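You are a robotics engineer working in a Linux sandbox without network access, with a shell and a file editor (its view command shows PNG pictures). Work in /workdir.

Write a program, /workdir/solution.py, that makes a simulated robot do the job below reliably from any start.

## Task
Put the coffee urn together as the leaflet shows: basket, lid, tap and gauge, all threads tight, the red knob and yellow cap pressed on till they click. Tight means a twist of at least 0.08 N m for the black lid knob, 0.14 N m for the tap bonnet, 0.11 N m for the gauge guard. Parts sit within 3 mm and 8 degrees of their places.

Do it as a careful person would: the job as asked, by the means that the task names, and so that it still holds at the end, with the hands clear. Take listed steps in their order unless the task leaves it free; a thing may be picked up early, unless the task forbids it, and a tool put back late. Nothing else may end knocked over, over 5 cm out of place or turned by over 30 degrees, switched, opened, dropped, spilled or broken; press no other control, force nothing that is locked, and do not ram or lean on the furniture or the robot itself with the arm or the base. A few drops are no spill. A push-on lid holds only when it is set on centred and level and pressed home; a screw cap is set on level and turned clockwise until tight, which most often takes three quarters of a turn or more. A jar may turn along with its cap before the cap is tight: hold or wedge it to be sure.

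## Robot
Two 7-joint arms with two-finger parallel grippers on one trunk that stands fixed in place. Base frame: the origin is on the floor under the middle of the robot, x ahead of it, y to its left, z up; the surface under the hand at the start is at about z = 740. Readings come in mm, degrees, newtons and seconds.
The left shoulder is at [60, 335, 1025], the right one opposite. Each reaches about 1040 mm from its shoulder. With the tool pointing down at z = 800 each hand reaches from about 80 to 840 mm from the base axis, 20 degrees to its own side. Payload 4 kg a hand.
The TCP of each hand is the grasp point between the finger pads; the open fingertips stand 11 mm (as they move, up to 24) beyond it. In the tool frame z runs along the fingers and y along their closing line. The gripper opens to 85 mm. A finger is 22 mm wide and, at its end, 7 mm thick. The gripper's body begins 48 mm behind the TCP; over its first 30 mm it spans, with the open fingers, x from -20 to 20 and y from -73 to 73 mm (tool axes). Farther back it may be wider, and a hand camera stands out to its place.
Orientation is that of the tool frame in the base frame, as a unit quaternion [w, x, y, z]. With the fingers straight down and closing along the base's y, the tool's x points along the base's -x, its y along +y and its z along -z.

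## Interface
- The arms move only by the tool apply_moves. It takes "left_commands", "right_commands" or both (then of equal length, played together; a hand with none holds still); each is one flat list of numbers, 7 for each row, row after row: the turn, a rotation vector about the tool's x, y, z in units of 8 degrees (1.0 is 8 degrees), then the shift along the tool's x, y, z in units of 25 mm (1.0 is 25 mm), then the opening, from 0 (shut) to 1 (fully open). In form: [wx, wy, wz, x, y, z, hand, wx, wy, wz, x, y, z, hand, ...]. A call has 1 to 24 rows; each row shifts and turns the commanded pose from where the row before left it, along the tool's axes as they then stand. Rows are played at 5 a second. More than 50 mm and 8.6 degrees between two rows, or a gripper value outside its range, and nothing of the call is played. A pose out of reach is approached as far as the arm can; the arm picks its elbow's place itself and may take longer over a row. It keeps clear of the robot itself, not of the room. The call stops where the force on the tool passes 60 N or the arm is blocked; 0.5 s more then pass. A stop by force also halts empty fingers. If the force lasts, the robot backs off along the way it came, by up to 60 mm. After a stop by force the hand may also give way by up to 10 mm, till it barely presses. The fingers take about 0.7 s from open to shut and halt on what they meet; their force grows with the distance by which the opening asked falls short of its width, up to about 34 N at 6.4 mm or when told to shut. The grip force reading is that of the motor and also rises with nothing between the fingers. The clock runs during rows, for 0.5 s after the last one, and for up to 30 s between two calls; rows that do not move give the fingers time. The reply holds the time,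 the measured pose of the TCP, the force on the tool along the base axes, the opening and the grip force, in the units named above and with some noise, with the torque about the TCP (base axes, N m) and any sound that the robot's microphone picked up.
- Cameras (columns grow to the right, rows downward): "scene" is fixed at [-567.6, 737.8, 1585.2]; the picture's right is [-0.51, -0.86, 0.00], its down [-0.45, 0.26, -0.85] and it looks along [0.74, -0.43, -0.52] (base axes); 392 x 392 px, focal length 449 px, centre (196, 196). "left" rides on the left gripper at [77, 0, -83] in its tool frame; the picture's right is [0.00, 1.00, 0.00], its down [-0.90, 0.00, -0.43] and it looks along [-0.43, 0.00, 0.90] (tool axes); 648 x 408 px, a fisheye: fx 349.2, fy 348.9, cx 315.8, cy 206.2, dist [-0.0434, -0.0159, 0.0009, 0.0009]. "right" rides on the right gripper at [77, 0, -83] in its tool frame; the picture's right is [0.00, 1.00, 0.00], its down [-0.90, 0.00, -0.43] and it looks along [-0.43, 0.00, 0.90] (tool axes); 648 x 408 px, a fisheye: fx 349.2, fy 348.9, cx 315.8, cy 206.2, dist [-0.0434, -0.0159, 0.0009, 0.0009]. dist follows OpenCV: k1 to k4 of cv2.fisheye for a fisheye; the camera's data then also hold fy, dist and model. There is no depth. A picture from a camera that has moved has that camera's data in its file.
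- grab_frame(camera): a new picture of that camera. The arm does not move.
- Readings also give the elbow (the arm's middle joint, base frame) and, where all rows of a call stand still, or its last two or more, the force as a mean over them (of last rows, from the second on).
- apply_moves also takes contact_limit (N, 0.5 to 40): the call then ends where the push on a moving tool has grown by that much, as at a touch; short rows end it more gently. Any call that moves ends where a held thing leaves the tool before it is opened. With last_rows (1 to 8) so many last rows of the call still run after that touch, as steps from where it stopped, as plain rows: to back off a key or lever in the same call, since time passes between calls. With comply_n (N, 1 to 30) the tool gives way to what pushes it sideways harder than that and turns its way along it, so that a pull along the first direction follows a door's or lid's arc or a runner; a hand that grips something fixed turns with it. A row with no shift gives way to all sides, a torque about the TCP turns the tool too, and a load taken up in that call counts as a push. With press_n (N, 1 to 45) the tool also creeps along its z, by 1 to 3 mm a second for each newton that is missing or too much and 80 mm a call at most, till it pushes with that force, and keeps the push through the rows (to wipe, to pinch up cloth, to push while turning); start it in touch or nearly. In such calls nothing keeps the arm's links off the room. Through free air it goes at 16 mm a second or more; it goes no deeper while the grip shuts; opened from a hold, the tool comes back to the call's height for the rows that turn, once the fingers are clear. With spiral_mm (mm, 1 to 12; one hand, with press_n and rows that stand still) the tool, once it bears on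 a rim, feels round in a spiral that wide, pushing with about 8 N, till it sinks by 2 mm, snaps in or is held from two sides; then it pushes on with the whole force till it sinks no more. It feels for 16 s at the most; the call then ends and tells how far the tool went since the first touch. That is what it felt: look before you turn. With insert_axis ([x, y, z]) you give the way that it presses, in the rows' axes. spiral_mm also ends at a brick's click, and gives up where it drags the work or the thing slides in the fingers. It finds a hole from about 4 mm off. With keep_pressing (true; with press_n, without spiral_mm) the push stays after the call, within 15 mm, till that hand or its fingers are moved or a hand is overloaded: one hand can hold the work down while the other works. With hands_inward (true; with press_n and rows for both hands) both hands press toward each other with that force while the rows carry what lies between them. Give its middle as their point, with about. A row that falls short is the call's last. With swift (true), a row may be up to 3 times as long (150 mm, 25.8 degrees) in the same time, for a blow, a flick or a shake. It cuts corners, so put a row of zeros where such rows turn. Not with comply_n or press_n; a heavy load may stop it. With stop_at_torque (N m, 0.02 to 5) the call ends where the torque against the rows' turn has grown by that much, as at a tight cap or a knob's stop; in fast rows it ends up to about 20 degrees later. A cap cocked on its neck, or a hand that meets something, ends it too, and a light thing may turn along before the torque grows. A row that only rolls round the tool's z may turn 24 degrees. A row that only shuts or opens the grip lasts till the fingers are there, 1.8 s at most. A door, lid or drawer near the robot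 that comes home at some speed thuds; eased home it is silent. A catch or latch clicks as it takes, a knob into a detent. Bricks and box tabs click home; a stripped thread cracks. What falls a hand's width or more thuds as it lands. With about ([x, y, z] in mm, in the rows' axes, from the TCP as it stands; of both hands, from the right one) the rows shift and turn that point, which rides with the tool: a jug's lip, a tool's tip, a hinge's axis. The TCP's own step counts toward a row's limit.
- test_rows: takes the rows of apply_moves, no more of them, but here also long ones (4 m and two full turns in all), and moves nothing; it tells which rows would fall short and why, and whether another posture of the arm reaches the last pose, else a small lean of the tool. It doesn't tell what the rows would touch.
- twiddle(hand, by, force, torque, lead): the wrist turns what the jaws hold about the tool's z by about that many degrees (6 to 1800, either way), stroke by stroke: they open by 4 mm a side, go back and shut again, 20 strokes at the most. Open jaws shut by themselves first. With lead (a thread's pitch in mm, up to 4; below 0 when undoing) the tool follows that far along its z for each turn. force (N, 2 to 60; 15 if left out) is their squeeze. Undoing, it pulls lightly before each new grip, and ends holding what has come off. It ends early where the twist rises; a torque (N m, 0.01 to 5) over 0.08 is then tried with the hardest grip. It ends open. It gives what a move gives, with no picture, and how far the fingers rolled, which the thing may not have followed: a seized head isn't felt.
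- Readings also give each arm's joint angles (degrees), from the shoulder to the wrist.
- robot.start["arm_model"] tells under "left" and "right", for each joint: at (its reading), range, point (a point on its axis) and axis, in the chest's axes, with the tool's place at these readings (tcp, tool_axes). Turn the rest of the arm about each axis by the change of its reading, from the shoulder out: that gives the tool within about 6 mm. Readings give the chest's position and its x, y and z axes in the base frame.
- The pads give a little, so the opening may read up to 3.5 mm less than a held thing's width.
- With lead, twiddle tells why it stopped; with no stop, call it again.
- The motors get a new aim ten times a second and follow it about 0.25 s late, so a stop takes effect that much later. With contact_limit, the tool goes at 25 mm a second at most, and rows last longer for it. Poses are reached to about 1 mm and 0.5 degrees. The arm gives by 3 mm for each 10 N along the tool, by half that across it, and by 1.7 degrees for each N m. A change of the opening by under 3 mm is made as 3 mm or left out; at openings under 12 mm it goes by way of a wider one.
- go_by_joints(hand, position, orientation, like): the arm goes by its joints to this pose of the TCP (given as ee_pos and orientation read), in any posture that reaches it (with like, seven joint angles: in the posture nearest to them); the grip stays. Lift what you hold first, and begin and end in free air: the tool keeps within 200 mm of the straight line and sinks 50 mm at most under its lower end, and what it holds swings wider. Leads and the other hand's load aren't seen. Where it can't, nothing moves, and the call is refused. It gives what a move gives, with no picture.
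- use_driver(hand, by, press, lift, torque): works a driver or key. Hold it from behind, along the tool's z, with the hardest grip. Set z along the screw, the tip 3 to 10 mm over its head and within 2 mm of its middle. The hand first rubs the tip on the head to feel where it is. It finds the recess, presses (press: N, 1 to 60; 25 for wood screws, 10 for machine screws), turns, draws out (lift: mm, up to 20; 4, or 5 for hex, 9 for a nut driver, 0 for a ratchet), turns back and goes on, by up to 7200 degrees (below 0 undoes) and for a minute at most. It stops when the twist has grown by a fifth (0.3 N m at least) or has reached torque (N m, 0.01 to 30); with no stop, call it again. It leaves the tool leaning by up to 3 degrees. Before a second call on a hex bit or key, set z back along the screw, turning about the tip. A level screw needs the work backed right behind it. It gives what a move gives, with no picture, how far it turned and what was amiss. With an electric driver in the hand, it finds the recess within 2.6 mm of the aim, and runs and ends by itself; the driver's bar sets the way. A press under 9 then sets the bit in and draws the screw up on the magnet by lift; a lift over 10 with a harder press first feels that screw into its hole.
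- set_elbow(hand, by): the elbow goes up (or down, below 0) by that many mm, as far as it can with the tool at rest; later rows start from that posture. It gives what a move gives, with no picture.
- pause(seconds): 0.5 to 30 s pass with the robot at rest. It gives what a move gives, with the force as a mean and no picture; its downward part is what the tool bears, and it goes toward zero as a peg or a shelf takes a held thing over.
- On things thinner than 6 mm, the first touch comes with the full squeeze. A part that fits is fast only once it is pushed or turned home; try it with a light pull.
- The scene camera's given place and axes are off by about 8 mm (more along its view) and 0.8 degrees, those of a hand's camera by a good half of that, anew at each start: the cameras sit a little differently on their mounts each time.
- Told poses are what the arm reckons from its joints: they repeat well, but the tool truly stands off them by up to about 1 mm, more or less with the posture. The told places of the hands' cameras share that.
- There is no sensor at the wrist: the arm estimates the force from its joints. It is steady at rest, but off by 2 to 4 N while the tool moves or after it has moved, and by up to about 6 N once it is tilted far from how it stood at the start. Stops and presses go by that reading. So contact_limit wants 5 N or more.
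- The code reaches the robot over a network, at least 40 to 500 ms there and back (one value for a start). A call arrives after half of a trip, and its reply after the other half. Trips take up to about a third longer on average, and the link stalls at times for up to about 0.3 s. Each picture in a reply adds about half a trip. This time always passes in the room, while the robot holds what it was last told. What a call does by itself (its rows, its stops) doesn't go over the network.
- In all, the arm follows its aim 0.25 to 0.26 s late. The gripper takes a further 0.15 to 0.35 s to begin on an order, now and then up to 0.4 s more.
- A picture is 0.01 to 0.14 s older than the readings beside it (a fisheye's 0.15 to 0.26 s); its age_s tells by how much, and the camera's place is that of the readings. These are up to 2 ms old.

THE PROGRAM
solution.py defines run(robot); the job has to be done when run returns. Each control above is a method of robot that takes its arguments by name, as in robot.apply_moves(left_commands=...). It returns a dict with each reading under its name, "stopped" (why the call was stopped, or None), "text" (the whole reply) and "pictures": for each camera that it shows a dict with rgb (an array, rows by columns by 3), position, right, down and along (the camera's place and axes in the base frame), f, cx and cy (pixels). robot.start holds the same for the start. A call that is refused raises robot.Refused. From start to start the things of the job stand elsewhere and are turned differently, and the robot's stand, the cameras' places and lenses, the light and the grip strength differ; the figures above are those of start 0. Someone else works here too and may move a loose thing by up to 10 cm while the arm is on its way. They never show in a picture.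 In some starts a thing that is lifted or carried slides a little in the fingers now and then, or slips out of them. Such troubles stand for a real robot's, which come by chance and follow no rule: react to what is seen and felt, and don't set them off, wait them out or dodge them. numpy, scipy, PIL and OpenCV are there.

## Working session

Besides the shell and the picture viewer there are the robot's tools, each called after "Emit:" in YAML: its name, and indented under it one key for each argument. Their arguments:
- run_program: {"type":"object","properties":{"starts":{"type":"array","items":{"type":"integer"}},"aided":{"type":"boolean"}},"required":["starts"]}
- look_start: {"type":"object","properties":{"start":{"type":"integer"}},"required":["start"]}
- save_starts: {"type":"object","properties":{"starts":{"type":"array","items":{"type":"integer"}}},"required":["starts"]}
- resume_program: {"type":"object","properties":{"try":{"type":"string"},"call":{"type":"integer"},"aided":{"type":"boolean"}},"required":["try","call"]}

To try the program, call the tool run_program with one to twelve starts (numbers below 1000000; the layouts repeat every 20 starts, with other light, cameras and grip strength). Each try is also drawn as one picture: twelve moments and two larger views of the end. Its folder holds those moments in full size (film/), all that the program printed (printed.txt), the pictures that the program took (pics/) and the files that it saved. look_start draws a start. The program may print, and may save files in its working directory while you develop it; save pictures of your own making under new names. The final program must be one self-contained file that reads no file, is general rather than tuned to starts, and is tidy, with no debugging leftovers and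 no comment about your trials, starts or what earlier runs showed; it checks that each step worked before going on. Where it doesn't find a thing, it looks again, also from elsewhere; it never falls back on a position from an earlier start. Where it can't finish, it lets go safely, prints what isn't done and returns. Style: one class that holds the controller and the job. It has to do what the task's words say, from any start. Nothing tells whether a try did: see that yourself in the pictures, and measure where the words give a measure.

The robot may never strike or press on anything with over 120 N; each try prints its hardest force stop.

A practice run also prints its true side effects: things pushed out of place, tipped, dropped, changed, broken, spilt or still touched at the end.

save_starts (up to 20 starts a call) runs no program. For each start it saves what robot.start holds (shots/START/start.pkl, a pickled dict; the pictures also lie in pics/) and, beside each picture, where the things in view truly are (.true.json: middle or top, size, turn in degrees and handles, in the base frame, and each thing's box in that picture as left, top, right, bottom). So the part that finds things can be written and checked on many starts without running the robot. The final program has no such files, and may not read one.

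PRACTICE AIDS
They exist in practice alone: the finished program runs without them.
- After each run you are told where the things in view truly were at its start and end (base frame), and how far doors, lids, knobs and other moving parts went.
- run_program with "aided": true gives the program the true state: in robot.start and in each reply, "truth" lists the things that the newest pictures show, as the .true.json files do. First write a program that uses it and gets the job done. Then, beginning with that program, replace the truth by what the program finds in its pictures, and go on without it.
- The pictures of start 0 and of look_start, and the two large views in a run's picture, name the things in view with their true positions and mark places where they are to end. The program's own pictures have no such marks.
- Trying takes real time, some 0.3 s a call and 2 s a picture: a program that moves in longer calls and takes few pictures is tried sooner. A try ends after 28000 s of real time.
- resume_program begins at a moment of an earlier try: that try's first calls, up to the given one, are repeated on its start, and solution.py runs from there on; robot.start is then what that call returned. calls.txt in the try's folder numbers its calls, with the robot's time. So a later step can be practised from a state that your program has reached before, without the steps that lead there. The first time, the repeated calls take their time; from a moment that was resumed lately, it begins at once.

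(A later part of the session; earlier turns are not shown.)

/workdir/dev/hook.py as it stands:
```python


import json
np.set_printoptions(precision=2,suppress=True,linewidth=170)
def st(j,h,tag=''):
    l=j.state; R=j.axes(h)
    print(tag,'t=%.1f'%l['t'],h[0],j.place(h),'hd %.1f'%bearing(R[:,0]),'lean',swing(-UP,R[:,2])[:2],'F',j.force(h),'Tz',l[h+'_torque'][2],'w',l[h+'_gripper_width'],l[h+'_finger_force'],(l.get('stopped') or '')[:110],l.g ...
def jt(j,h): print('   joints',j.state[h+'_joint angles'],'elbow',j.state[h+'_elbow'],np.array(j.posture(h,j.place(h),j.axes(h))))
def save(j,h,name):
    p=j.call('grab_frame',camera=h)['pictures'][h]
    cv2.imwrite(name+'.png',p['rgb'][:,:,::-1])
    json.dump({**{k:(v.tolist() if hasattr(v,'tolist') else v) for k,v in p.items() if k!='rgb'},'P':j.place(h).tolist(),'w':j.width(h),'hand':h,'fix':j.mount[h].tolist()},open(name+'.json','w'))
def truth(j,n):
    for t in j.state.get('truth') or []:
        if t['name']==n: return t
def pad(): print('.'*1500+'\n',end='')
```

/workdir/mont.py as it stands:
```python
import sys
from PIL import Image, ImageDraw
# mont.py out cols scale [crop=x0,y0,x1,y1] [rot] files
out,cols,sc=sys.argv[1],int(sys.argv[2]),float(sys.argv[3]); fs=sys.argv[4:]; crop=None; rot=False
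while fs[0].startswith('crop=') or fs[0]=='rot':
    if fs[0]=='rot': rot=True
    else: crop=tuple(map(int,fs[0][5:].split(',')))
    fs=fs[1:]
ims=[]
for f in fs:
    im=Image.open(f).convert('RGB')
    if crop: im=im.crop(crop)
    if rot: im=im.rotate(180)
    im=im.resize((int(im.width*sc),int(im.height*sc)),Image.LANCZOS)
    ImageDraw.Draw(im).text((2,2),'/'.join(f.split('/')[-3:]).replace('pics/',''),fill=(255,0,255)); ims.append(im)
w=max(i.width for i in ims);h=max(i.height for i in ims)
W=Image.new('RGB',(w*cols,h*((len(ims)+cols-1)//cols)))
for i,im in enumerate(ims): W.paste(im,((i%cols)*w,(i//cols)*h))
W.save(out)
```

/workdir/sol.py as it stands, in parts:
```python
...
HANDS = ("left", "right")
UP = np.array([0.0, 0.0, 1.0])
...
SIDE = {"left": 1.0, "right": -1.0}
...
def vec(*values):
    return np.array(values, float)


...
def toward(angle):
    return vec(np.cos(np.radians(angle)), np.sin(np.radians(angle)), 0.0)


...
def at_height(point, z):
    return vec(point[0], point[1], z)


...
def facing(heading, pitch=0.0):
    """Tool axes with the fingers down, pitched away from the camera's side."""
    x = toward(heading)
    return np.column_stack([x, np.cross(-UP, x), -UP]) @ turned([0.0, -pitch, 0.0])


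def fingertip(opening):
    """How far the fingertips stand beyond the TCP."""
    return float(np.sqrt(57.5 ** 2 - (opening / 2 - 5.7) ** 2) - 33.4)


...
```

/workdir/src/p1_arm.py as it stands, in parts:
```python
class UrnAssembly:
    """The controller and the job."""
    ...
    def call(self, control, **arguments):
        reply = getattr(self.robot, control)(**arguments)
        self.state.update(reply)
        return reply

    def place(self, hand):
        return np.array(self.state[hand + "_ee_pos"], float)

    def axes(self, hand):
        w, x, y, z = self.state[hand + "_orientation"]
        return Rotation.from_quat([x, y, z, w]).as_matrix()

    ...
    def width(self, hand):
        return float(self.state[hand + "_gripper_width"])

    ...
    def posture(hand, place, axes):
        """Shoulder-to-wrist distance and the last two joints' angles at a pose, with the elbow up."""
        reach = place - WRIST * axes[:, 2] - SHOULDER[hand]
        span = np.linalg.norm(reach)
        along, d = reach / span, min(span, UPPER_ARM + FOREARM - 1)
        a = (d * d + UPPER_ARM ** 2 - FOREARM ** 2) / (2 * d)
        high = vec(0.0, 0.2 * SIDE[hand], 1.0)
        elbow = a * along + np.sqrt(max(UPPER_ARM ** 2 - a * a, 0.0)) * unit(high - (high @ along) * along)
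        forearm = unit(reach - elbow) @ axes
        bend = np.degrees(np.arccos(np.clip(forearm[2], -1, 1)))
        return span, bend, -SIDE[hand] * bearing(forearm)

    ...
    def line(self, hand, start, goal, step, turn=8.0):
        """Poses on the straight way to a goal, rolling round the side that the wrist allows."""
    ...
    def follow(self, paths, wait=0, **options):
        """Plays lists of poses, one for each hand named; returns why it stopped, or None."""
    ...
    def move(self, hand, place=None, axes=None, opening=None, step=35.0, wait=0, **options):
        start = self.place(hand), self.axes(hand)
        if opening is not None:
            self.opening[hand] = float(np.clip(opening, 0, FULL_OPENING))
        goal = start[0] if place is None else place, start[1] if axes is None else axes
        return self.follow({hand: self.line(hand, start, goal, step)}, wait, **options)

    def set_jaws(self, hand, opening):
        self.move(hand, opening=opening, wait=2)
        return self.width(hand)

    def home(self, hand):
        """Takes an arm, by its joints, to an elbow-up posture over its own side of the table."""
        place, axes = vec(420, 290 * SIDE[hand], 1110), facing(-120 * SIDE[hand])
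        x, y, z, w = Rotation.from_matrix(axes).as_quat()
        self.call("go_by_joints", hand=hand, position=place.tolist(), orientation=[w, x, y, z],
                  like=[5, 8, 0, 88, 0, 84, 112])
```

View /workdir/tmp/a.png

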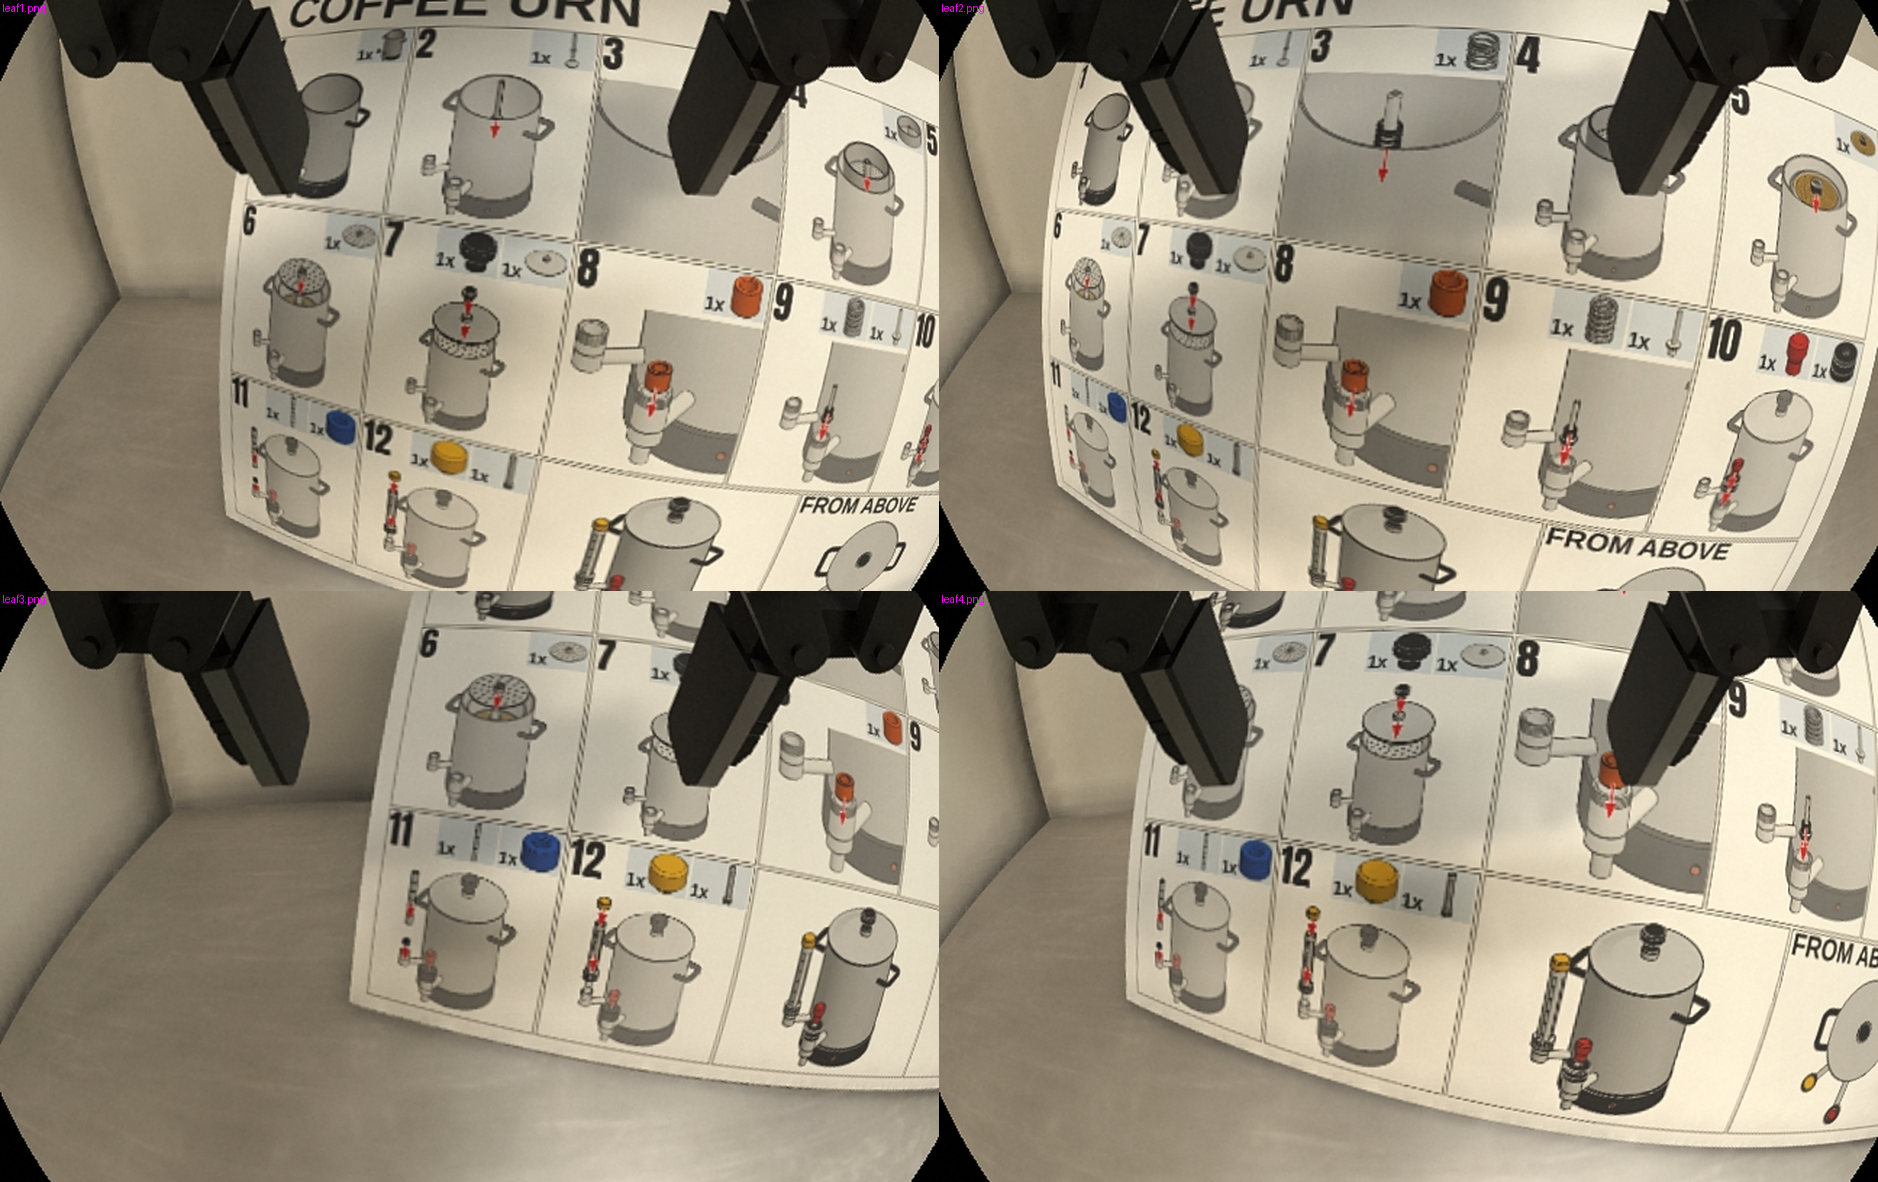

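```bash
cd /workdir && sed -i 's/high = vec(0.0, 0.2 \* SIDE\[hand\], 1.0)/high = vec(0.0, 0.0, 1.0)/' src/p1_arm.py && cat > dev/mech.py <<'E'
K={}
def upd(j):
    for t in j.state.get('truth') or []: K[t['name']]=t
def shot(j,h,name,*names):
    save(j,h,name); upd(j)
    for n in names:
        t=truth(j,n); print('   T',name,n,t and (t['centre'],t['yaw'],t['tilt'],t['foot_top_z']))
def urn():
    t=K['coffee urn body']; return vec(*t['centre'])-35*toward(t['yaw']-90), t['yaw']-90
def fly(j,h,p,hd,z=1030,opening=None):
    p0=j.place(h); z=max(z,p[2])
    R=facing(hd)
    if opening is not None: j.opening[h]=opening
    a=(p0,j.axes(h)); b=(at_height(p0,max(z,p0[2])),j.axes(h)); c=(at_height(p,z),R); d=(p,R)
    r=j.follow({h:j.line(h,a,b,35)+j.line(h,b,c,35)+j.line(h,c,d,25)},1)
    if r: st(j,h,'FLY STOP')
def pick(j,h,name,tipz,dia,hd,z=1030,squeeze=None,xy=None,gap=16):
    c=vec(*K[name]['centre']) if xy is None else xy
    tcp=tipz+fingertip(dia)
    fly(j,h,at_height(c,tcp+45),hd,z,opening=dia+gap)
    shot(j,h,name.replace(' ','_')+'_pre',name)
    j.move(h,at_height(c,tcp+12),facing(hd),step=20,wait=1); j.move(h,at_height(c,tcp),facing(hd),step=6,wait=1)
    j.set_jaws(h,0 if squeeze is None else dia-squeeze); st(j,h,'grip '+name)
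    j.move(h,j.place(h)+UP*20,step=8); shot(j,h,name.replace(' ','_')+'_held',name); st(j,h,'  lifted')
def lower(j,h,xy,z1,lim=6,step=2,hd=None):
    R=j.axes(h) if hd is None else facing(hd)
    r=j.move(h,at_height(xy,z1),R,step=step,contact_limit=lim); st(j,h,'  lower'); return r
def letgo(j,h,w,up=50):
    j.set_jaws(h,w); j.move(h,j.place(h)+UP*up,step=20)
def bout(j,c0,c1,turn):
    a0=90-turn/2
    def pose(h,c,a,z):
        return at_height(c+74*SIDE[h]*toward(a),z),facing(a-90)
    for h in HANDS:
        p,R=pose(h,c0,a0,1010); j.move(h,p+vec(0,40*SIDE[h],0),R,opening=26)
    j.follow({h:[pose(h,c0,a0,z) for z in(1010,990,970,957)] for h in HANDS},2)
    for h in HANDS: j.opening[h]=0
    j.follow({h:[(j.place(h),j.axes(h))] for h in HANDS},4)
    d={h:j.place(h)-pose(h,c0,a0,957)[0] for h in HANDS}
    j.follow({h:[(pose(h,c0,a0,z)[0]+d[h],pose(h,c0,a0,z)[1]) for z in(961,965,969,973)] for h in HANDS},2)
    d={h:j.place(h)-pose(h,c0,a0,973)[0] for h in HANDS}
    j.follow({h:[(lambda q:(q[0]+d[h],q[1]))(pose(h,c0+(c1-c0)*t,a0+turn*t,973)) for t in np.arange(1,21)/20] for h in HANDS},2)
    j.follow({h:[(j.place(h)-UP*z,j.axes(h)) for z in(4,8,11,14,16)] for h in HANDS},2)
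    for h in HANDS: j.opening[h]=26
    j.follow({h:[(j.place(h),j.axes(h))]*4+[(j.place(h)+UP*z,j.axes(h)) for z in(25,50)]+[(j.place(h)+vec(0,40*SIDE[h],50),j.axes(h))] for h in HANDS})
def begin(robot):
    j=UrnAssembly(robot); upd(j)
    j.mount['right']=vec(1.95,-6.28,-7.2,.32,-.12,.14); j.mount['left']=vec(-4.65,2.94,9.06,.24,.22,.34)
    for h in HANDS: j.opening[h]=j.width(h)
    return j
E
cat > dev/e6.py <<'E'
def run(robot):
    j=begin(robot)
    for h in HANDS: j.home(h)
    c0,a=urn(); bout(j,c0,vec(520,-20,0),-5)
    j.move('right',vec(420,-290,1080),facing(0))
    fly(j,'left',vec(520,-20,1010),0); shot(j,'left','urn0','coffee urn body'); c,a=urn(); print(c,a)
    pick(j,'left','pump tube',870,10,0,z=1030)
    j.move('left',vec(600,160,1095)); fly(j,'left',at_height(c,1095),0,z=1095); jt(j,'left'); shot(j,'left','pump_over','pump tube')
    j.move('left',at_height(c,965),step=20,wait=1); shot(j,'left','pump_in','pump tube')
    lower(j,'left',c,920); shot(j,'left','pump_down','pump tube')
    letgo(j,'left',26,70); shot(j,'left','pump_done','pump tube')
    fly(j,'left',vec(450,290,1050),0)
    pick(j,'right','wide basket spring',753,19,0,squeeze=3)
    fly(j,'right',at_height(c,1010),0); shot(j,'right','wspring_over','pump tube','wide basket spring')
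    lower(j,'right',c,925,step=5); shot(j,'right','wspring_down','pump tube','wide basket spring')
    letgo(j,'right',30,90); shot(j,'right','wspring_done','pump tube','wide basket spring')
    fly(j,'right',vec(420,-290,1050),0)
    pick(j,'left','coffee basket',768,16,0)
    fly(j,'left',at_height(c,1030),0); shot(j,'left','basket_over','pump tube','coffee basket')
    lower(j,'left',c,930,step=3); shot(j,'left','basket_down','pump tube','coffee basket','wide basket spring')
E
cat > b.sh <<'E'
#!/bin/bash
cd /workdir; cat src/p*.py > sol.py
if [ -n "$1" ]; then f=""; for d in "$@"; do f="$f dev/$d.py"; done; cat sol.py dev/hook.py $f > solution.py; else cp sol.py solution.py; fi
python3 -m py_compile solution.py
E
./b.sh mech e6
```

```text
(no output)
```

Emit:
run_program:
  starts: [1]
  aided: true

```text
start 1: the program ran to its end; ended at 109 s after 57 calls; force stops 0; side effects: cu basket is still touched; picture: runs/008_start1/film.png
truly, at the start (base frame, mm): coffee urn body middle [567.0, -45.0, 847.0], turned -100.0 degrees; pump tube middle [655.0, 190.0, 827.0], turned -89.0 degrees; wide basket spring middle [525.0, -241.0, 756.0], turned -90.0 degrees; coffee basket middle [475.0, 211.0, 769.0], turned -89.0 degrees; mesh filter middle [467.0, 355.0, 756.0], turned -89.0 degrees; water spreader middle [615.0, -276.0, 753.0], turned -90.0 degrees; urn lid middle [650.0, 322.0, 766.0], turned -13.0 degrees; seat cup middle [415.0, -241.0, 754.0], turned -90.0 degrees; tap stem middle [415.0, -306.0, 776.0], turned -90.0 degrees; narrow tap spring middle [459.0, -526.0, 750.0], turned -123.0 degrees; gauge seal middle [439.0, -398.0, 749.0], turned -156.0 degrees; gauge tube middle [640.0, -381.0, 807.0], turned -90.0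 degrees; black lid knob middle [556.0, -458.0, 759.0], turned 20.0 degrees; tap bonnet middle [490.0, -301.0, 756.0], turned -90.0 degrees; red tap knob middle [485.0, -366.0, 760.0], turned -90.0 degrees; gauge guard middle [613.0, -437.0, 810.0], turned -172.0 degrees
truly, at the end (base frame, mm): coffee urn body middle [494.0, -7.0, 847.0], turned -109.0 degrees; pump tube middle [497.0, -21.0, 870.0], turned -71.0 degrees; coffee basket middle [520.0, -16.0, 941.0], turned -89.0 degrees; mesh filter middle [467.0, 355.0, 756.0], turned -89.0 degrees; water spreader middle [615.0, -276.0, 753.0], turned -90.0 degrees; urn lid middle [650.0, 322.0, 766.0], turned -13.0 degrees; seat cup middle [415.0, -241.0, 754.0], turned -90.0 degrees; tap stem middle [415.0, -306.0, 776.0], turned -90.0 degrees; narrow tap spring middle [459.0, -526.0, 750.0], turned -123.0 degrees; gauge seal middle [439.0, -398.0, 749.0], turned -156.0 degrees; gauge tube middle [640.0, -381.0, 807.0], turned -90.0 degrees; black lid knob middle [556.0, -458.0, 759.0], turned 20.0 degrees; tap bonnet middle [490.0, -301.0, 756.0], turned -90.0 degrees; red tap knob middle [485.0, -366.0, 760.0], turned -90.0 degrees; gauge guard middle [613.0, -437.0, 810.0], turned -172.0 degrees; gauge cap middle [522.0, -531.0, 750.0], turned 8.0 degrees
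 [955.0, 1124.0])
   T pump_in pump tube ([536.0, -14.0, 900.0], -57.0, 13, [812.0, 988.0])
  lower t=56.6 l [521.9 -14.9 943.9] hd 0.1 lean [ 0.   -0.11] F [-0.7 -0.6 -0.5] Tz 0.12 w 9.4 34.7 stopped in row 14 (left hand): the force on the tool changed by as much as was asked; the commanded pose now l 
   T pump_down pump tube ([537.0, -15.0, 879.0], -57.0, 13, [791.0, 967.0])
   T pump_done pump tube ([514.0, -23.0, 872.0], -71.0, 16, [786.0, 958.0])
   T wide_basket_spring_pre wide basket spring ([525.0, -241.0, 756.0], -90.0, 0, [745.0, 767.0])
grip wide basket spring t=72.8 r [ 525.2 -241.7  777.4] hd 0.2 lean [-0.34 -0.23] F [-0.1 -0.8  0. ] Tz -0.04 w 18.9 20.5  
   T wide_basket_spring_held wide basket spring ([525.0, -240.0, 776.0], -90.0, 0, [765.0, 787.0])
  lifted t=74.0 r [ 525.3 -240.9  797.8] hd 0.2 lean [-0.34 -0.23] F [-1.4  1.3  0. ] Tz -0.27 w 18.9 20.8  
   T wspring_over pump tube ([514.0, -23.0, 872.0], -71.0, 16, [786.0, 958.0])
   T wspring_over wide basket spring ([522.0, -14.0, 989.0], -90.0, 0, [978.0, 1000.0])
  lower t=82.6 r [521.7 -15.4 923.3] hd 0.2 lean [-0.    0.11] F [-0.1  1.6  0.1] Tz 0.03 w 18.9 20.2  
   T wspring_down pump tube ([513.0, -22.0, 872.0], -71.0, 16, [785.0, 959.0])
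   T wspring_down wide basket spring ([521.0, -15.0, 902.0], -90.0, 0, [891.0, 913.0])
   T wspring_done pump tube ([514.0, -23.0, 872.0], -71.0, 16, [786.0, 958.0])
   T wspring_done wide basket spring ([532.0, 28.0, 795.0], -36.0, 90, [782.0, 807.0])
   T coffee_basket_pre coffee basket ([475.0, 211.0, 769.0], -89.0, 0, [745.0, 793.0])
grip coffee basket t=97.7 l [475.2 210.6 792.1] hd 0.1 lean [ 0. -0.] F [-1.7  1.2  0.1] Tz 0.03 w 16.1 35.2  
   T coffee_basket_held coffee basket ([475.0, 211.0, 789.0], -89.0, 0, [765.0, 813.0])
  lifted t=98.9 l [475.2 211.2 812.6] hd 0.1 lean [-0.    0.11] F [-2.2  2.2 -1.6] Tz -0.18 w 16.1 35.2  
   T basket_over pump tube ([514.0, -23.0, 872.0], -71.0, 16, [786.0, 958.0])
   T basket_over coffee basket ([520.0, -15.0, 1006.0], -89.0, 0, [982.0, 1030.0])
  lower t=108.8 l [521.3 -16.2 962.7] hd 0.0 lean [ 0. -0.] F [-1.   1.1 -2.4] Tz 0.01 w 16.1 35.1 stopped in row 24 (left hand): the force on the tool changed by as much as was asked; the commanded pose now l 
   T basket_down pump tube ([497.0, -21.0, 870.0], -71.0, 27, [783.0, 957.0])
   T basket_down coffee basket ([520.0, -16.0, 940.0], -89.0, 31, [888.0, 992.0])
   T basket_down wide basket spring ([532.0, 28.0, 795.0], -36.0, 90, [782.0, 807.0])
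```

```bash
cd /workdir/runs/008_start1 && head -14 printed.txt && python3 ../../mont.py ../../tmp/a.png 3 0.9 rot urn0.png pump_tube_pre.png pump_tube_held.png pump_over.png pump_in.png pump_done.png wide_basket_spring_held.png coffee_basket_held.png basket_over.png
```

```text
   T urn0 coffee urn body ([487.0, -7.0, 847.0], -103.0, 0, [740.0, 955.0])
[521.1  -14.87 847.  ] -193.0
   T pump_tube_pre pump tube ([655.0, 190.0, 827.0], -89.0, 0, [745.0, 910.0])
grip pump tube t=44.5 l [655.3 189.5 893.9] hd 0.0 lean [ 0. -0.] F [-0.5  0.6  1.8] Tz 0.12 w 10.1 34.8  
   T pump_tube_held pump tube ([655.0, 189.0, 848.0], -89.0, 0, [765.0, 930.0])
  lifted t=45.8 l [654.6 189.4 914.3] hd 0.0 lean [0.   0.11] F [-0.3 -1.2  0.9] Tz -0.1 w 10.1 34.8  
   joints [41.3, 39.1, 13.0, 41.6, -8.3, 99.9, -32.7] elbow [263.9, 157.8, 1350.2] [691.55 100.12 -37.23]
   T pump_over pump tube ([556.0, -14.0, 1039.0], -63.0, 42, [955.0, 1124.0])
   T pump_in pump tube ([536.0, -14.0, 900.0], -57.0, 13, [812.0, 988.0])
  lower t=56.6 l [521.9 -14.9 943.9] hd 0.1 lean [ 0.   -0.11] F [-0.7 -0.6 -0.5] Tz 0.12 w 9.4 34.7 stopped in row 14 (left hand): the force on the tool changed by as much as was asked; the commanded pose now l 
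   T pump_down pump tube ([537.0, -15.0, 879.0], -57.0, 13, [791.0, 967.0])
   T pump_done pump tube ([514.0, -23.0, 872.0], -71.0, 16, [786.0, 958.0])
   T wide_basket_spring_pre wide basket spring ([525.0, -241.0, 756.0], -90.0, 0, [745.0, 767.0])
grip wide basket spring t=72.8 r [ 525.2 -241.7  777.4] hd 0.2 lean [-0.34 -0.23] F [-0.1 -0.8  0. ] Tz -0.04 w 18.9 20.5  
```

View /workdir/tmp/a.png

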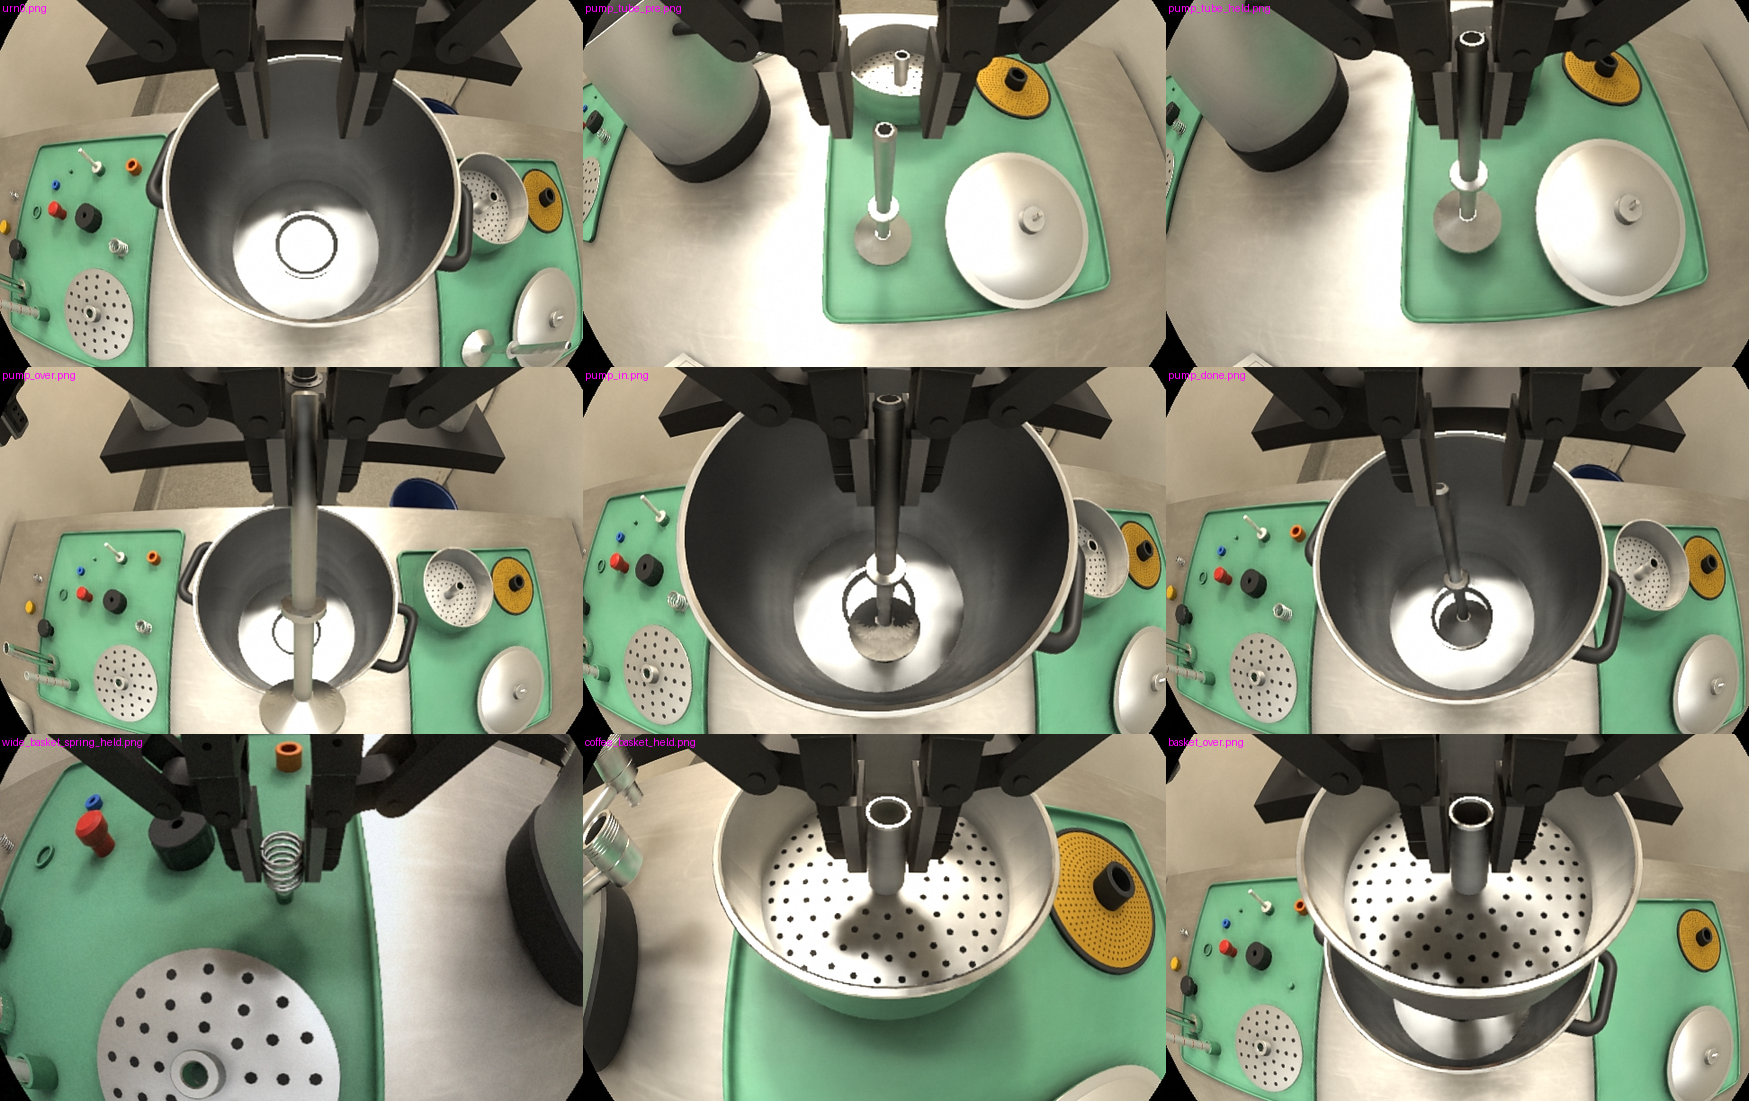

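```bash
cd /workdir && head -30 runs/008_start1/calls.txt | cut -c1-120; cat > dev/e6.py <<'E'
def run(robot):
    j=begin(robot)
    shot(j,'left','urn0','coffee urn body'); c,a=urn(); print(c,a)
    pick(j,'left','pump tube',860,10,0,z=1030)
    j.move('left',vec(600,160,1110)); fly(j,'left',at_height(c,1110),0,z=1110); jt(j,'left'); shot(j,'left','pump_over','pump tube')
    j.move('left',at_height(c,950),step=20,wait=1); shot(j,'left','pump_in','pump tube')
    lower(j,'left',c,910); shot(j,'left','pump_down','pump tube')
    letgo(j,'left',26,90); shot(j,'left','pump_done','pump tube')
    fly(j,'left',vec(450,290,1050),0)
    pick(j,'right','wide basket spring',753,19,0,squeeze=3)
    fly(j,'right',at_height(c,1010),0); shot(j,'right','wspring_over','pump tube','wide basket spring')
    lower(j,'right',c,925,step=5); shot(j,'right','wspring_down','pump tube','wide basket spring')
    letgo(j,'right',30,90); shot(j,'right','wspring_done','pump tube','wide basket spring')
    fly(j,'right',vec(420,-290,1050),0)
    pick(j,'left','coffee basket',768,16,0)
    fly(j,'left',at_height(c,1030),0); shot(j,'left','basket_over','pump tube','coffee basket')
    lower(j,'left',c,930,step=3); shot(j,'left','basket_down','pump tube','coffee basket','wide basket spring')
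E
./b.sh mech e6
```

```text
1 2.5 s go_by_joints
2 6.9 s go_by_joints
3 10.9 s apply_moves
4 14.7 s apply_moves
5 16.5 s apply_moves
6 18.8 s apply_moves
7 20.6 s apply_moves
8 25.6 s apply_moves
9 27.7 s apply_moves
10 31.5 s apply_moves
11 34.1 s apply_moves
12 36.2 s apply_moves
13 36.3 s grab_frame
14 39.8 s apply_moves
15 39.9 s grab_frame
16 41.3 s apply_moves
17 42.7 s apply_moves
18 44.5 s apply_moves
19 45.8 s apply_moves
20 45.9 s grab_frame
21 47.8 s apply_moves
22 50.3 s apply_moves
23 50.4 s grab_frame
24 52.9 s apply_moves
25 53.0 s grab_frame
26 56.6 s apply_moves
27 56.7 s grab_frame
28 58.6 s apply_moves
29 60.1 s apply_moves
30 60.2 s grab_frame
```

Emit:
resume_program:
  try: "008_start1"
  call: 12
  aided: true

```text
start 1: the program ran to its end; ended at 113 s after 46 calls; force stops 0; side effects: cu basket is still touched; picture: runs/009_start1/film.png
truly, at the start (base frame, mm): coffee urn body middle [567.0, -45.0, 847.0], turned -100.0 degrees; pump tube middle [655.0, 190.0, 827.0], turned -89.0 degrees; wide basket spring middle [525.0, -241.0, 756.0], turned -90.0 degrees; coffee basket middle [475.0, 211.0, 769.0], turned -89.0 degrees; mesh filter middle [467.0, 355.0, 756.0], turned -89.0 degrees; water spreader middle [615.0, -276.0, 753.0], turned -90.0 degrees; urn lid middle [650.0, 322.0, 766.0], turned -13.0 degrees; seat cup middle [415.0, -241.0, 754.0], turned -90.0 degrees; tap stem middle [415.0, -306.0, 776.0], turned -90.0 degrees; narrow tap spring middle [459.0, -526.0, 750.0], turned -123.0 degrees; gauge seal middle [439.0, -398.0, 749.0], turned -156.0 degrees; gauge tube middle [640.0, -381.0, 807.0], turned -90.0 degrees; black lid knob middle [556.0, -458.0, 759.0], turned 20.0 degrees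; tap bonnet middle [490.0, -301.0, 756.0], turned -90.0 degrees; red tap knob middle [485.0, -366.0, 760.0], turned -90.0 degrees; gauge guard middle [613.0, -437.0, 810.0], turned -172.0 degrees
truly, at the end (base frame, mm): coffee urn body middle [487.0, -7.0, 847.0], turned -103.0 degrees; pump tube middle [521.0, -16.0, 869.0], turned -89.0 degrees; coffee basket middle [521.0, -16.0, 911.0], turned -88.0 degrees; mesh filter middle [467.0, 355.0, 756.0], turned -89.0 degrees; water spreader middle [615.0, -276.0, 753.0], turned -90.0 degrees; urn lid middle [650.0, 322.0, 766.0], turned -13.0 degrees; seat cup middle [415.0, -241.0, 754.0], turned -90.0 degrees; tap stem middle [415.0, -306.0, 776.0], turned -90.0 degrees; narrow tap spring middle [459.0, -526.0, 750.0], turned -123.0 degrees; gauge seal middle [439.0, -398.0, 749.0], turned -156.0 degrees; gauge tube middle [640.0, -381.0, 807.0], turned -90.0 degrees; black lid knob middle [556.0, -458.0, 759.0], turned 20.0 degrees; tap bonnet middle [490.0, -301.0, 756.0], turned -90.0 degrees; red tap knob middle [485.0, -366.0, 760.0], turned -90.0 degrees; gauge guard middle [613.0, -437.0, 810.0], turned -172.0 degrees; gauge cap middle [522.0, -531.0, 750.0], turned 8.0 degrees
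.0] elbow [268.9, 157.0, 1346.1] [701.63 104.05 -37.22]
   T pump_over pump tube ([522.0, -15.0, 1056.0], -89.0, 0, [973.0, 1139.0])
   T pump_in pump tube ([520.0, -15.0, 894.0], -89.0, 0, [811.0, 976.0])
  lower t=57.7 l [521.4 -15.2 924.5] hd 0.1 lean [-0.34  0.23] F [0.1 1.2 0.4] Tz 0.03 w 10.1 34.6 stopped in row 16 (left hand): the force on the tool changed by as much as was asked; the commanded pose now l 
   T pump_down pump tube ([521.0, -15.0, 869.0], -89.0, 0, [786.0, 951.0])
   T pump_done pump tube ([520.0, -16.0, 868.0], -89.0, 0, [786.0, 951.0])
   T wide_basket_spring_pre wide basket spring ([525.0, -241.0, 756.0], -90.0, 0, [745.0, 767.0])
grip wide basket spring t=74.2 r [ 524.9 -241.5  776.6] hd -0.3 lean [-0.34 -0.23] F [ 0.8 -0.6  0.1] Tz 0.04 w 18.9 20.4  
   T wide_basket_spring_held wide basket spring ([524.0, -241.0, 776.0], -90.0, 0, [765.0, 787.0])
  lifted t=75.4 r [ 524.1 -241.9  797. ] hd -0.3 lean [-0.34 -0.23] F [-1.5  1.5  2.8] Tz -0.23 w 18.9 20.4  
   T wspring_over pump tube ([520.0, -16.0, 868.0], -89.0, 0, [786.0, 951.0])
   T wspring_over wide basket spring ([520.0, -15.0, 989.0], -90.0, 1, [978.0, 1001.0])
  lower t=83.9 r [521.6 -14.7 925.5] hd 0.1 lean [0.11 0.11] F [2.1 1.2 0.2] Tz 0.06 w 18.9 20.8  
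   T wspring_down pump tube ([521.0, -15.0, 869.0], -89.0, 1, [786.0, 952.0])
   T wspring_down wide basket spring ([521.0, -14.0, 905.0], -90.0, 0, [894.0, 916.0])
   T wspring_done pump tube ([521.0, -16.0, 868.0], -89.0, 0, [786.0, 951.0])
   T wspring_done wide basket spring ([521.0, -15.0, 876.0], -85.0, 0, [865.0, 887.0])
   T coffee_basket_pre coffee basket ([475.0, 211.0, 769.0], -89.0, 0, [745.0, 793.0])
grip coffee basket t=98.9 l [474.9 211.4 791.9] hd -0.5 lean [-0.12 -0.11] F [-1.6  1.3  1.2] Tz -0.22 w 16.1 35.0  
   T coffee_basket_held coffee basket ([475.0, 211.0, 789.0], -89.0, 0, [765.0, 813.0])
  lifted t=100.1 l [475.3 211.1 812.5] hd -0.5 lean [-0.12 -0.11] F [-2.   1.2 -1.7] Tz -0.03 w 16.1 35.0  
   T basket_over pump tube ([521.0, -16.0, 868.0], -89.0, 0, [786.0, 951.0])
   T basket_over coffee basket ([521.0, -16.0, 1006.0], -88.0, 0, [982.0, 1031.0])
  lower t=112.5 l [522.1 -15.8 934. ] hd 0.2 lean [0.23 0.  ] F [-1.7  1.3  2.9] Tz 0.01 w 16.1 34.7  
   T basket_down pump tube ([521.0, -16.0, 869.0], -89.0, 0, [786.0, 951.0])
   T basket_down coffee basket ([521.0, -16.0, 911.0], -88.0, 0, [887.0, 935.0])
   T basket_down wide basket spring ([520.0, -16.0, 876.0], -85.0, 0, [865.0, 887.0])
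```

```bash
cd /workdir && tail -2 runs/009_start1/calls.txt; cat > dev/e7.py <<'E'
def run(robot):
    j=begin(robot); c=vec(521,-15.5,0)
    K.update({'mesh filter':{'centre':[467,355,0]},'water spreader':{'centre':[615,-276,0]},'urn lid':{'centre':[650,322,0]},'black lid knob':{'centre':[556,-458,0]}})
    letgo(j,'left',30,80); shot(j,'left','basket_done','coffee basket')
    pick(j,'left','mesh filter',753,28,0)
    fly(j,'left',at_height(c,1000),0); shot(j,'left','filter_over','mesh filter')
    lower(j,'left',c,912,step=3); shot(j,'left','filter_down','mesh filter','coffee basket')
    letgo(j,'left',40,90); shot(j,'left','filter_done','mesh filter')
    fly(j,'left',vec(450,290,1050),0)
    pick(j,'right','water spreader',750,20,0)
    fly(j,'right',at_height(c,1005),0); shot(j,'right','spreader_over','water spreader')
    lower(j,'right',c,950,step=3); shot(j,'right','spreader_down','water spreader','coffee basket')
    letgo(j,'right',34,60); shot(j,'right','spreader_done','water spreader')
    fly(j,'right',vec(420,-290,1050),0)
    pick(j,'left','urn lid',769,24,0)
    fly(j,'left',at_height(c,1030),0); shot(j,'left','lid_over','urn lid')
    lower(j,'left',c,985,step=2); shot(j,'left','lid_down','urn lid')
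    lower(j,'left',c,980,lim=25,step=2); shot(j,'left','lid_down2','urn lid'); print(j.state['text'])
    letgo(j,'left',40,50); shot(j,'left','lid_done','urn lid','water spreader')
    fly(j,'left',vec(450,290,1050),0)
    pick(j,'right','black lid knob',757,34,0)
    fly(j,'right',at_height(c,1050),0); shot(j,'right','knob_over','black lid knob')
    lower(j,'right',c,1000,step=2); shot(j,'right','knob_down','black lid knob','urn lid')
E
./b.sh mech e7
```

```text
57 112.5 s apply_moves
58 112.6 s grab_frame
```

Emit:
resume_program:
  try: "009_start1"
  call: 58
  aided: true

```text
start 1: the program ran to its end; ended at 222 s after 62 calls; force stops 0; side effects: cu knob is still touched; picture: runs/010_start1/film.png
truly, at the start (base frame, mm): coffee urn body middle [567.0, -45.0, 847.0], turned -100.0 degrees; pump tube middle [655.0, 190.0, 827.0], turned -89.0 degrees; wide basket spring middle [525.0, -241.0, 756.0], turned -90.0 degrees; coffee basket middle [475.0, 211.0, 769.0], turned -89.0 degrees; mesh filter middle [467.0, 355.0, 756.0], turned -89.0 degrees; water spreader middle [615.0, -276.0, 753.0], turned -90.0 degrees; urn lid middle [650.0, 322.0, 766.0], turned -13.0 degrees; seat cup middle [415.0, -241.0, 754.0], turned -90.0 degrees; tap stem middle [415.0, -306.0, 776.0], turned -90.0 degrees; narrow tap spring middle [459.0, -526.0, 750.0], turned -123.0 degrees; gauge seal middle [439.0, -398.0, 749.0], turned -156.0 degrees; gauge tube middle [640.0, -381.0, 807.0], turned -90.0 degrees; black lid knob middle [556.0, -458.0, 759.0], turned 20.0 degrees; tap bonnet middle [490.0, -301.0, 756.0], turned -90.0 degrees; red tap knob middle [485.0, -366.0, 760.0], turned -90.0 degrees; gauge guard middle [613.0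, -437.0, 810.0], turned -172.0 degrees
truly, at the end (base frame, mm): coffee urn body middle [487.0, -7.0, 847.0], turned -103.0 degrees; urn lid middle [520.0, -15.0, 968.0], turned -13.0 degrees; seat cup middle [415.0, -241.0, 754.0], turned -90.0 degrees; tap stem middle [415.0, -306.0, 776.0], turned -90.0 degrees; narrow tap spring middle [459.0, -526.0, 750.0], turned -123.0 degrees; gauge seal middle [439.0, -398.0, 749.0], turned -156.0 degrees; gauge tube middle [640.0, -381.0, 807.0], turned -90.0 degrees; black lid knob middle [520.0, -15.0, 994.0], turned 19.0 degrees; tap bonnet middle [490.0, -301.0, 756.0], turned -90.0 degrees; red tap knob middle [485.0, -366.0, 760.0], turned -90.0 degrees; gauge guard middle [613.0, -437.0, 810.0], turned -172.0 degrees; gauge cap middle [522.0, -531.0, 750.0], turned 8.0 degrees; urn lid tray middle [563.0, 281.0, 746.0], turned -89.0 degrees; urn tap tray middle [525.0, -341.0, 755.0], turned -90.0 degrees
7  0.5] Tz -0.15 w 22.0 35.1  
   T spreader_over water spreader ([522.0, -14.0, 984.0], -90.0, 0, [975.0, 992.0])
  lower t=165.5 r [520.7 -16.1 964. ] hd -0.1 lean [-0.11  0.11] F [-0.4 -0.2  3.1] Tz 0.07 w 22.0 34.6 stopped in row 16 (right hand): the force on the tool changed by as much as was asked; the commanded pose now  
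   T spreader_down water spreader ([521.0, -16.0, 943.0], -90.0, 0, [934.0, 952.0])
   T spreader_down coffee basket ([521.0, -15.0, 911.0], -88.0, 0, [886.0, 936.0])
   T spreader_done water spreader ([520.0, -16.0, 943.0], -90.0, 0, [935.0, 951.0])
   T urn_lid_pre urn lid ([650.0, 322.0, 766.0], -13.0, 0, [745.0, 788.0])
grip urn lid t=180.2 l [650.5 321.9 792.5] hd 0.0 lean [0.11 0.11] F [-1.3  1.5  1.2] Tz 0.08 w 23.4 35.5  
   T urn_lid_held urn lid ([650.0, 322.0, 787.0], -13.0, 0, [765.0, 808.0])
  lifted t=181.4 l [649.7 321.8 812.8] hd 0.0 lean [0.11 0.11] F [-1.4  1.9 -2.6] Tz 0.05 w 23.4 34.9  
   T lid_over urn lid ([521.0, -16.0, 1003.0], -13.0, 0, [981.0, 1024.0])
  lower t=191.3 l [521.1 -16.2 993.7] hd 0.0 lean [0.11 0.11] F [-2.4 -0.6 -0.6] Tz 0.11 w 23.4 34.8 stopped in row 21 (left hand): the force on the tool changed by as much as was asked; the commanded pose now l 
   T lid_down urn lid ([521.0, -16.0, 968.0], -13.0, 0, [946.0, 989.0])
  lower t=193.6 l [520.9 -16.2 993.7] hd -0.1 lean [-0.   -0.46] F [-4.8  0.6 18.4] Tz 0.23 w 23.4 34.7  
   T lid_down2 urn lid ([521.0, -16.0, 967.0], -13.0, 0, [946.0, 989.0])
taken
   T lid_done urn lid ([521.0, -16.0, 967.0], -13.0, 0, [946.0, 989.0])
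   T lid_done water spreader ([520.0, -16.0, 943.0], -90.0, 0, [935.0, 951.0])
   T black_lid_knob_pre black lid knob ([556.0, -458.0, 759.0], 20.0, 0, [745.0, 773.0])
grip black lid knob t=209.5 r [ 556.  -457.7  780.6] hd -0.0 lean [-0.46  0.23] F [1.6 0.8 1.3] Tz -0.07 w 33.9 34.9  
   T black_lid_knob_held black lid knob ([557.0, -457.0, 780.0], 19.0, 1, [765.0, 794.0])
  lifted t=210.8 r [ 556.6 -457.4  801.1] hd -0.0 lean [-0.46  0.11] F [ 0.4 -0.7  0.1] Tz -0.13 w 33.9 34.5  
   T knob_over black lid knob ([520.0, -15.0, 1029.0], 19.0, 0, [1015.0, 1043.0])
  lower t=221.4 r [ 520.9  -16.  1015.8] hd -0.1 lean [ 0.34 -0.  ] F [2.3 1.6 1.2] Tz 0.13 w 33.9 35.2 stopped in row 22 (right hand): the force on the tool changed by as much as was asked; the commanded pose now  
   T knob_down black lid knob ([520.0, -15.0, 994.0], 19.0, 0, [980.0, 1008.0])
   T knob_down urn lid ([520.0, -15.0, 968.0], -13.0, 0, [946.0, 989.0])
```

```bash
cd /workdir/runs/010_start1 && cut -c1-200 printed.txt | head -32; tail -1 calls.txt
```

```text
   T basket_done coffee basket ([520.0, -15.0, 911.0], -87.0, 0, [887.0, 935.0])
   T mesh_filter_pre mesh filter ([467.0, 355.0, 756.0], -89.0, 0, [745.0, 767.0])
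grip mesh filter t=125.7 l [466.9 354.5 776. ] hd 0.1 lean [ 0.11 -0.11] F [-0.6  0.9  0. ] Tz 0.0 w 25.9 34.6  
   T mesh_filter_held mesh filter ([467.0, 356.0, 776.0], -89.0, 0, [765.0, 787.0])
  lifted t=126.9 l [466.8 355.4 796. ] hd 0.1 lean [ 0.11 -0.11] F [-1.2  0.1 -1.2] Tz -0.08 w 25.9 34.9  
   T filter_over mesh filter ([521.0, -15.0, 980.0], -89.0, 0, [969.0, 992.0])
  lower t=139.6 l [521.4 -15.2 921. ] hd -0.0 lean [-0.23  0.23] F [-2.4  1.7  0.9] Tz 0.03 w 25.9 34.8 stopped in row 6 (left hand): the force on the tool changed by as much as was asked; the command
   T filter_down mesh filter ([521.0, -15.0, 901.0], -89.0, 0, [889.0, 913.0])
   T filter_down coffee basket ([521.0, -15.0, 911.0], -87.0, 0, [886.0, 936.0])
   T filter_done mesh filter ([521.0, -15.0, 901.0], -89.0, 0, [890.0, 912.0])
   T water_spreader_pre water spreader ([615.0, -276.0, 753.0], -90.0, 0, [745.0, 761.0])
grip water spreader t=155.9 r [ 614.5 -275.7  773.8] hd 0.1 lean [ 0.11 -0.34] F [-0.8  0.9  1.9] Tz 0.06 w 22.0 34.8  
   T water_spreader_held water spreader ([615.0, -275.0, 773.0], -90.0, 0, [765.0, 781.0])
  lifted t=157.2 r [ 614.5 -276.1  793.6] hd 0.1 lean [ 0.23 -0.34] F [-0.5  2.7  0.5] Tz -0.15 w 22.0 35.1  
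   T spreader_over water spreader ([522.0, -14.0, 984.0], -90.0, 0, [975.0, 992.0])
  lower t=165.5 r [520.7 -16.1 964. ] hd -0.1 lean [-0.11  0.11] F [-0.4 -0.2  3.1] Tz 0.07 w 22.0 34.6 stopped in row 16 (right hand): the force on the tool changed by as much as was asked; the comma
   T spreader_down water spreader ([521.0, -16.0, 943.0], -90.0, 0, [934.0, 952.0])
   T spreader_down coffee basket ([521.0, -15.0, 911.0], -88.0, 0, [886.0, 936.0])
   T spreader_done water spreader ([520.0, -16.0, 943.0], -90.0, 0, [935.0, 951.0])
   T urn_lid_pre urn lid ([650.0, 322.0, 766.0], -13.0, 0, [745.0, 788.0])
grip urn lid t=180.2 l [650.5 321.9 792.5] hd 0.0 lean [0.11 0.11] F [-1.3  1.5  1.2] Tz 0.08 w 23.4 35.5  
   T urn_lid_held urn lid ([650.0, 322.0, 787.0], -13.0, 0, [765.0, 808.0])
  lifted t=181.4 l [649.7 321.8 812.8] hd 0.0 lean [0.11 0.11] F [-1.4  1.9 -2.6] Tz 0.05 w 23.4 34.9  
   T lid_over urn lid ([521.0, -16.0, 1003.0], -13.0, 0, [981.0, 1024.0])
  lower t=191.3 l [521.1 -16.2 993.7] hd 0.0 lean [0.11 0.11] F [-2.4 -0.6 -0.6] Tz 0.11 w 23.4 34.8 stopped in row 21 (left hand): the force on the tool changed by as much as was asked; the commanded
   T lid_down urn lid ([521.0, -16.0, 968.0], -13.0, 0, [946.0, 989.0])
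  lower t=193.6 l [520.9 -16.2 993.7] hd -0.1 lean [-0.   -0.46] F [-4.8  0.6 18.4] Tz 0.23 w 23.4 34.7  
   T lid_down2 urn lid ([521.0, -16.0, 967.0], -13.0, 0, [946.0, 989.0])
taken
   T lid_done urn lid ([521.0, -16.0, 967.0], -13.0, 0, [946.0, 989.0])
   T lid_done water spreader ([520.0, -16.0, 943.0], -90.0, 0, [935.0, 951.0])
   T black_lid_knob_pre black lid knob ([556.0, -458.0, 759.0], 20.0, 0, [745.0, 773.0])
120 221.6 s grab_frame
```

```bash
cd /workdir && cat > dev/e8.py <<'E'
def roll(j,h,deg,per=12,**o):
    n=int(np.ceil(abs(deg)/per))
    r=j.call('apply_moves',**{h+'_commands':[0,0,deg/n/8,0,0,0,j.opening[h]/85]*n},**o); st(j,h,'roll'); 
    if r['text']!='taken': print('    ',r['text'][:400])
def run(robot):
    j=begin(robot); j.opening['right']=0; h='right'
    jt(j,h)
    for k in range(5):
        roll(j,h,48,press_n=6,stop_at_torque=.15); shot(j,h,'k%d'%k,'black lid knob','urn lid')
    jt(j,h)
    for k in range(2):
        r=j.call('twiddle',hand=h,by=540,force=25,torque=.13,lead=1.5); st(j,h,'tw'); print(r['text'][:600]); print([k for k in r]); shot(j,h,'t%d'%k,'black lid knob','urn lid')
E
./b.sh mech e8
```

```text
(no output)
```

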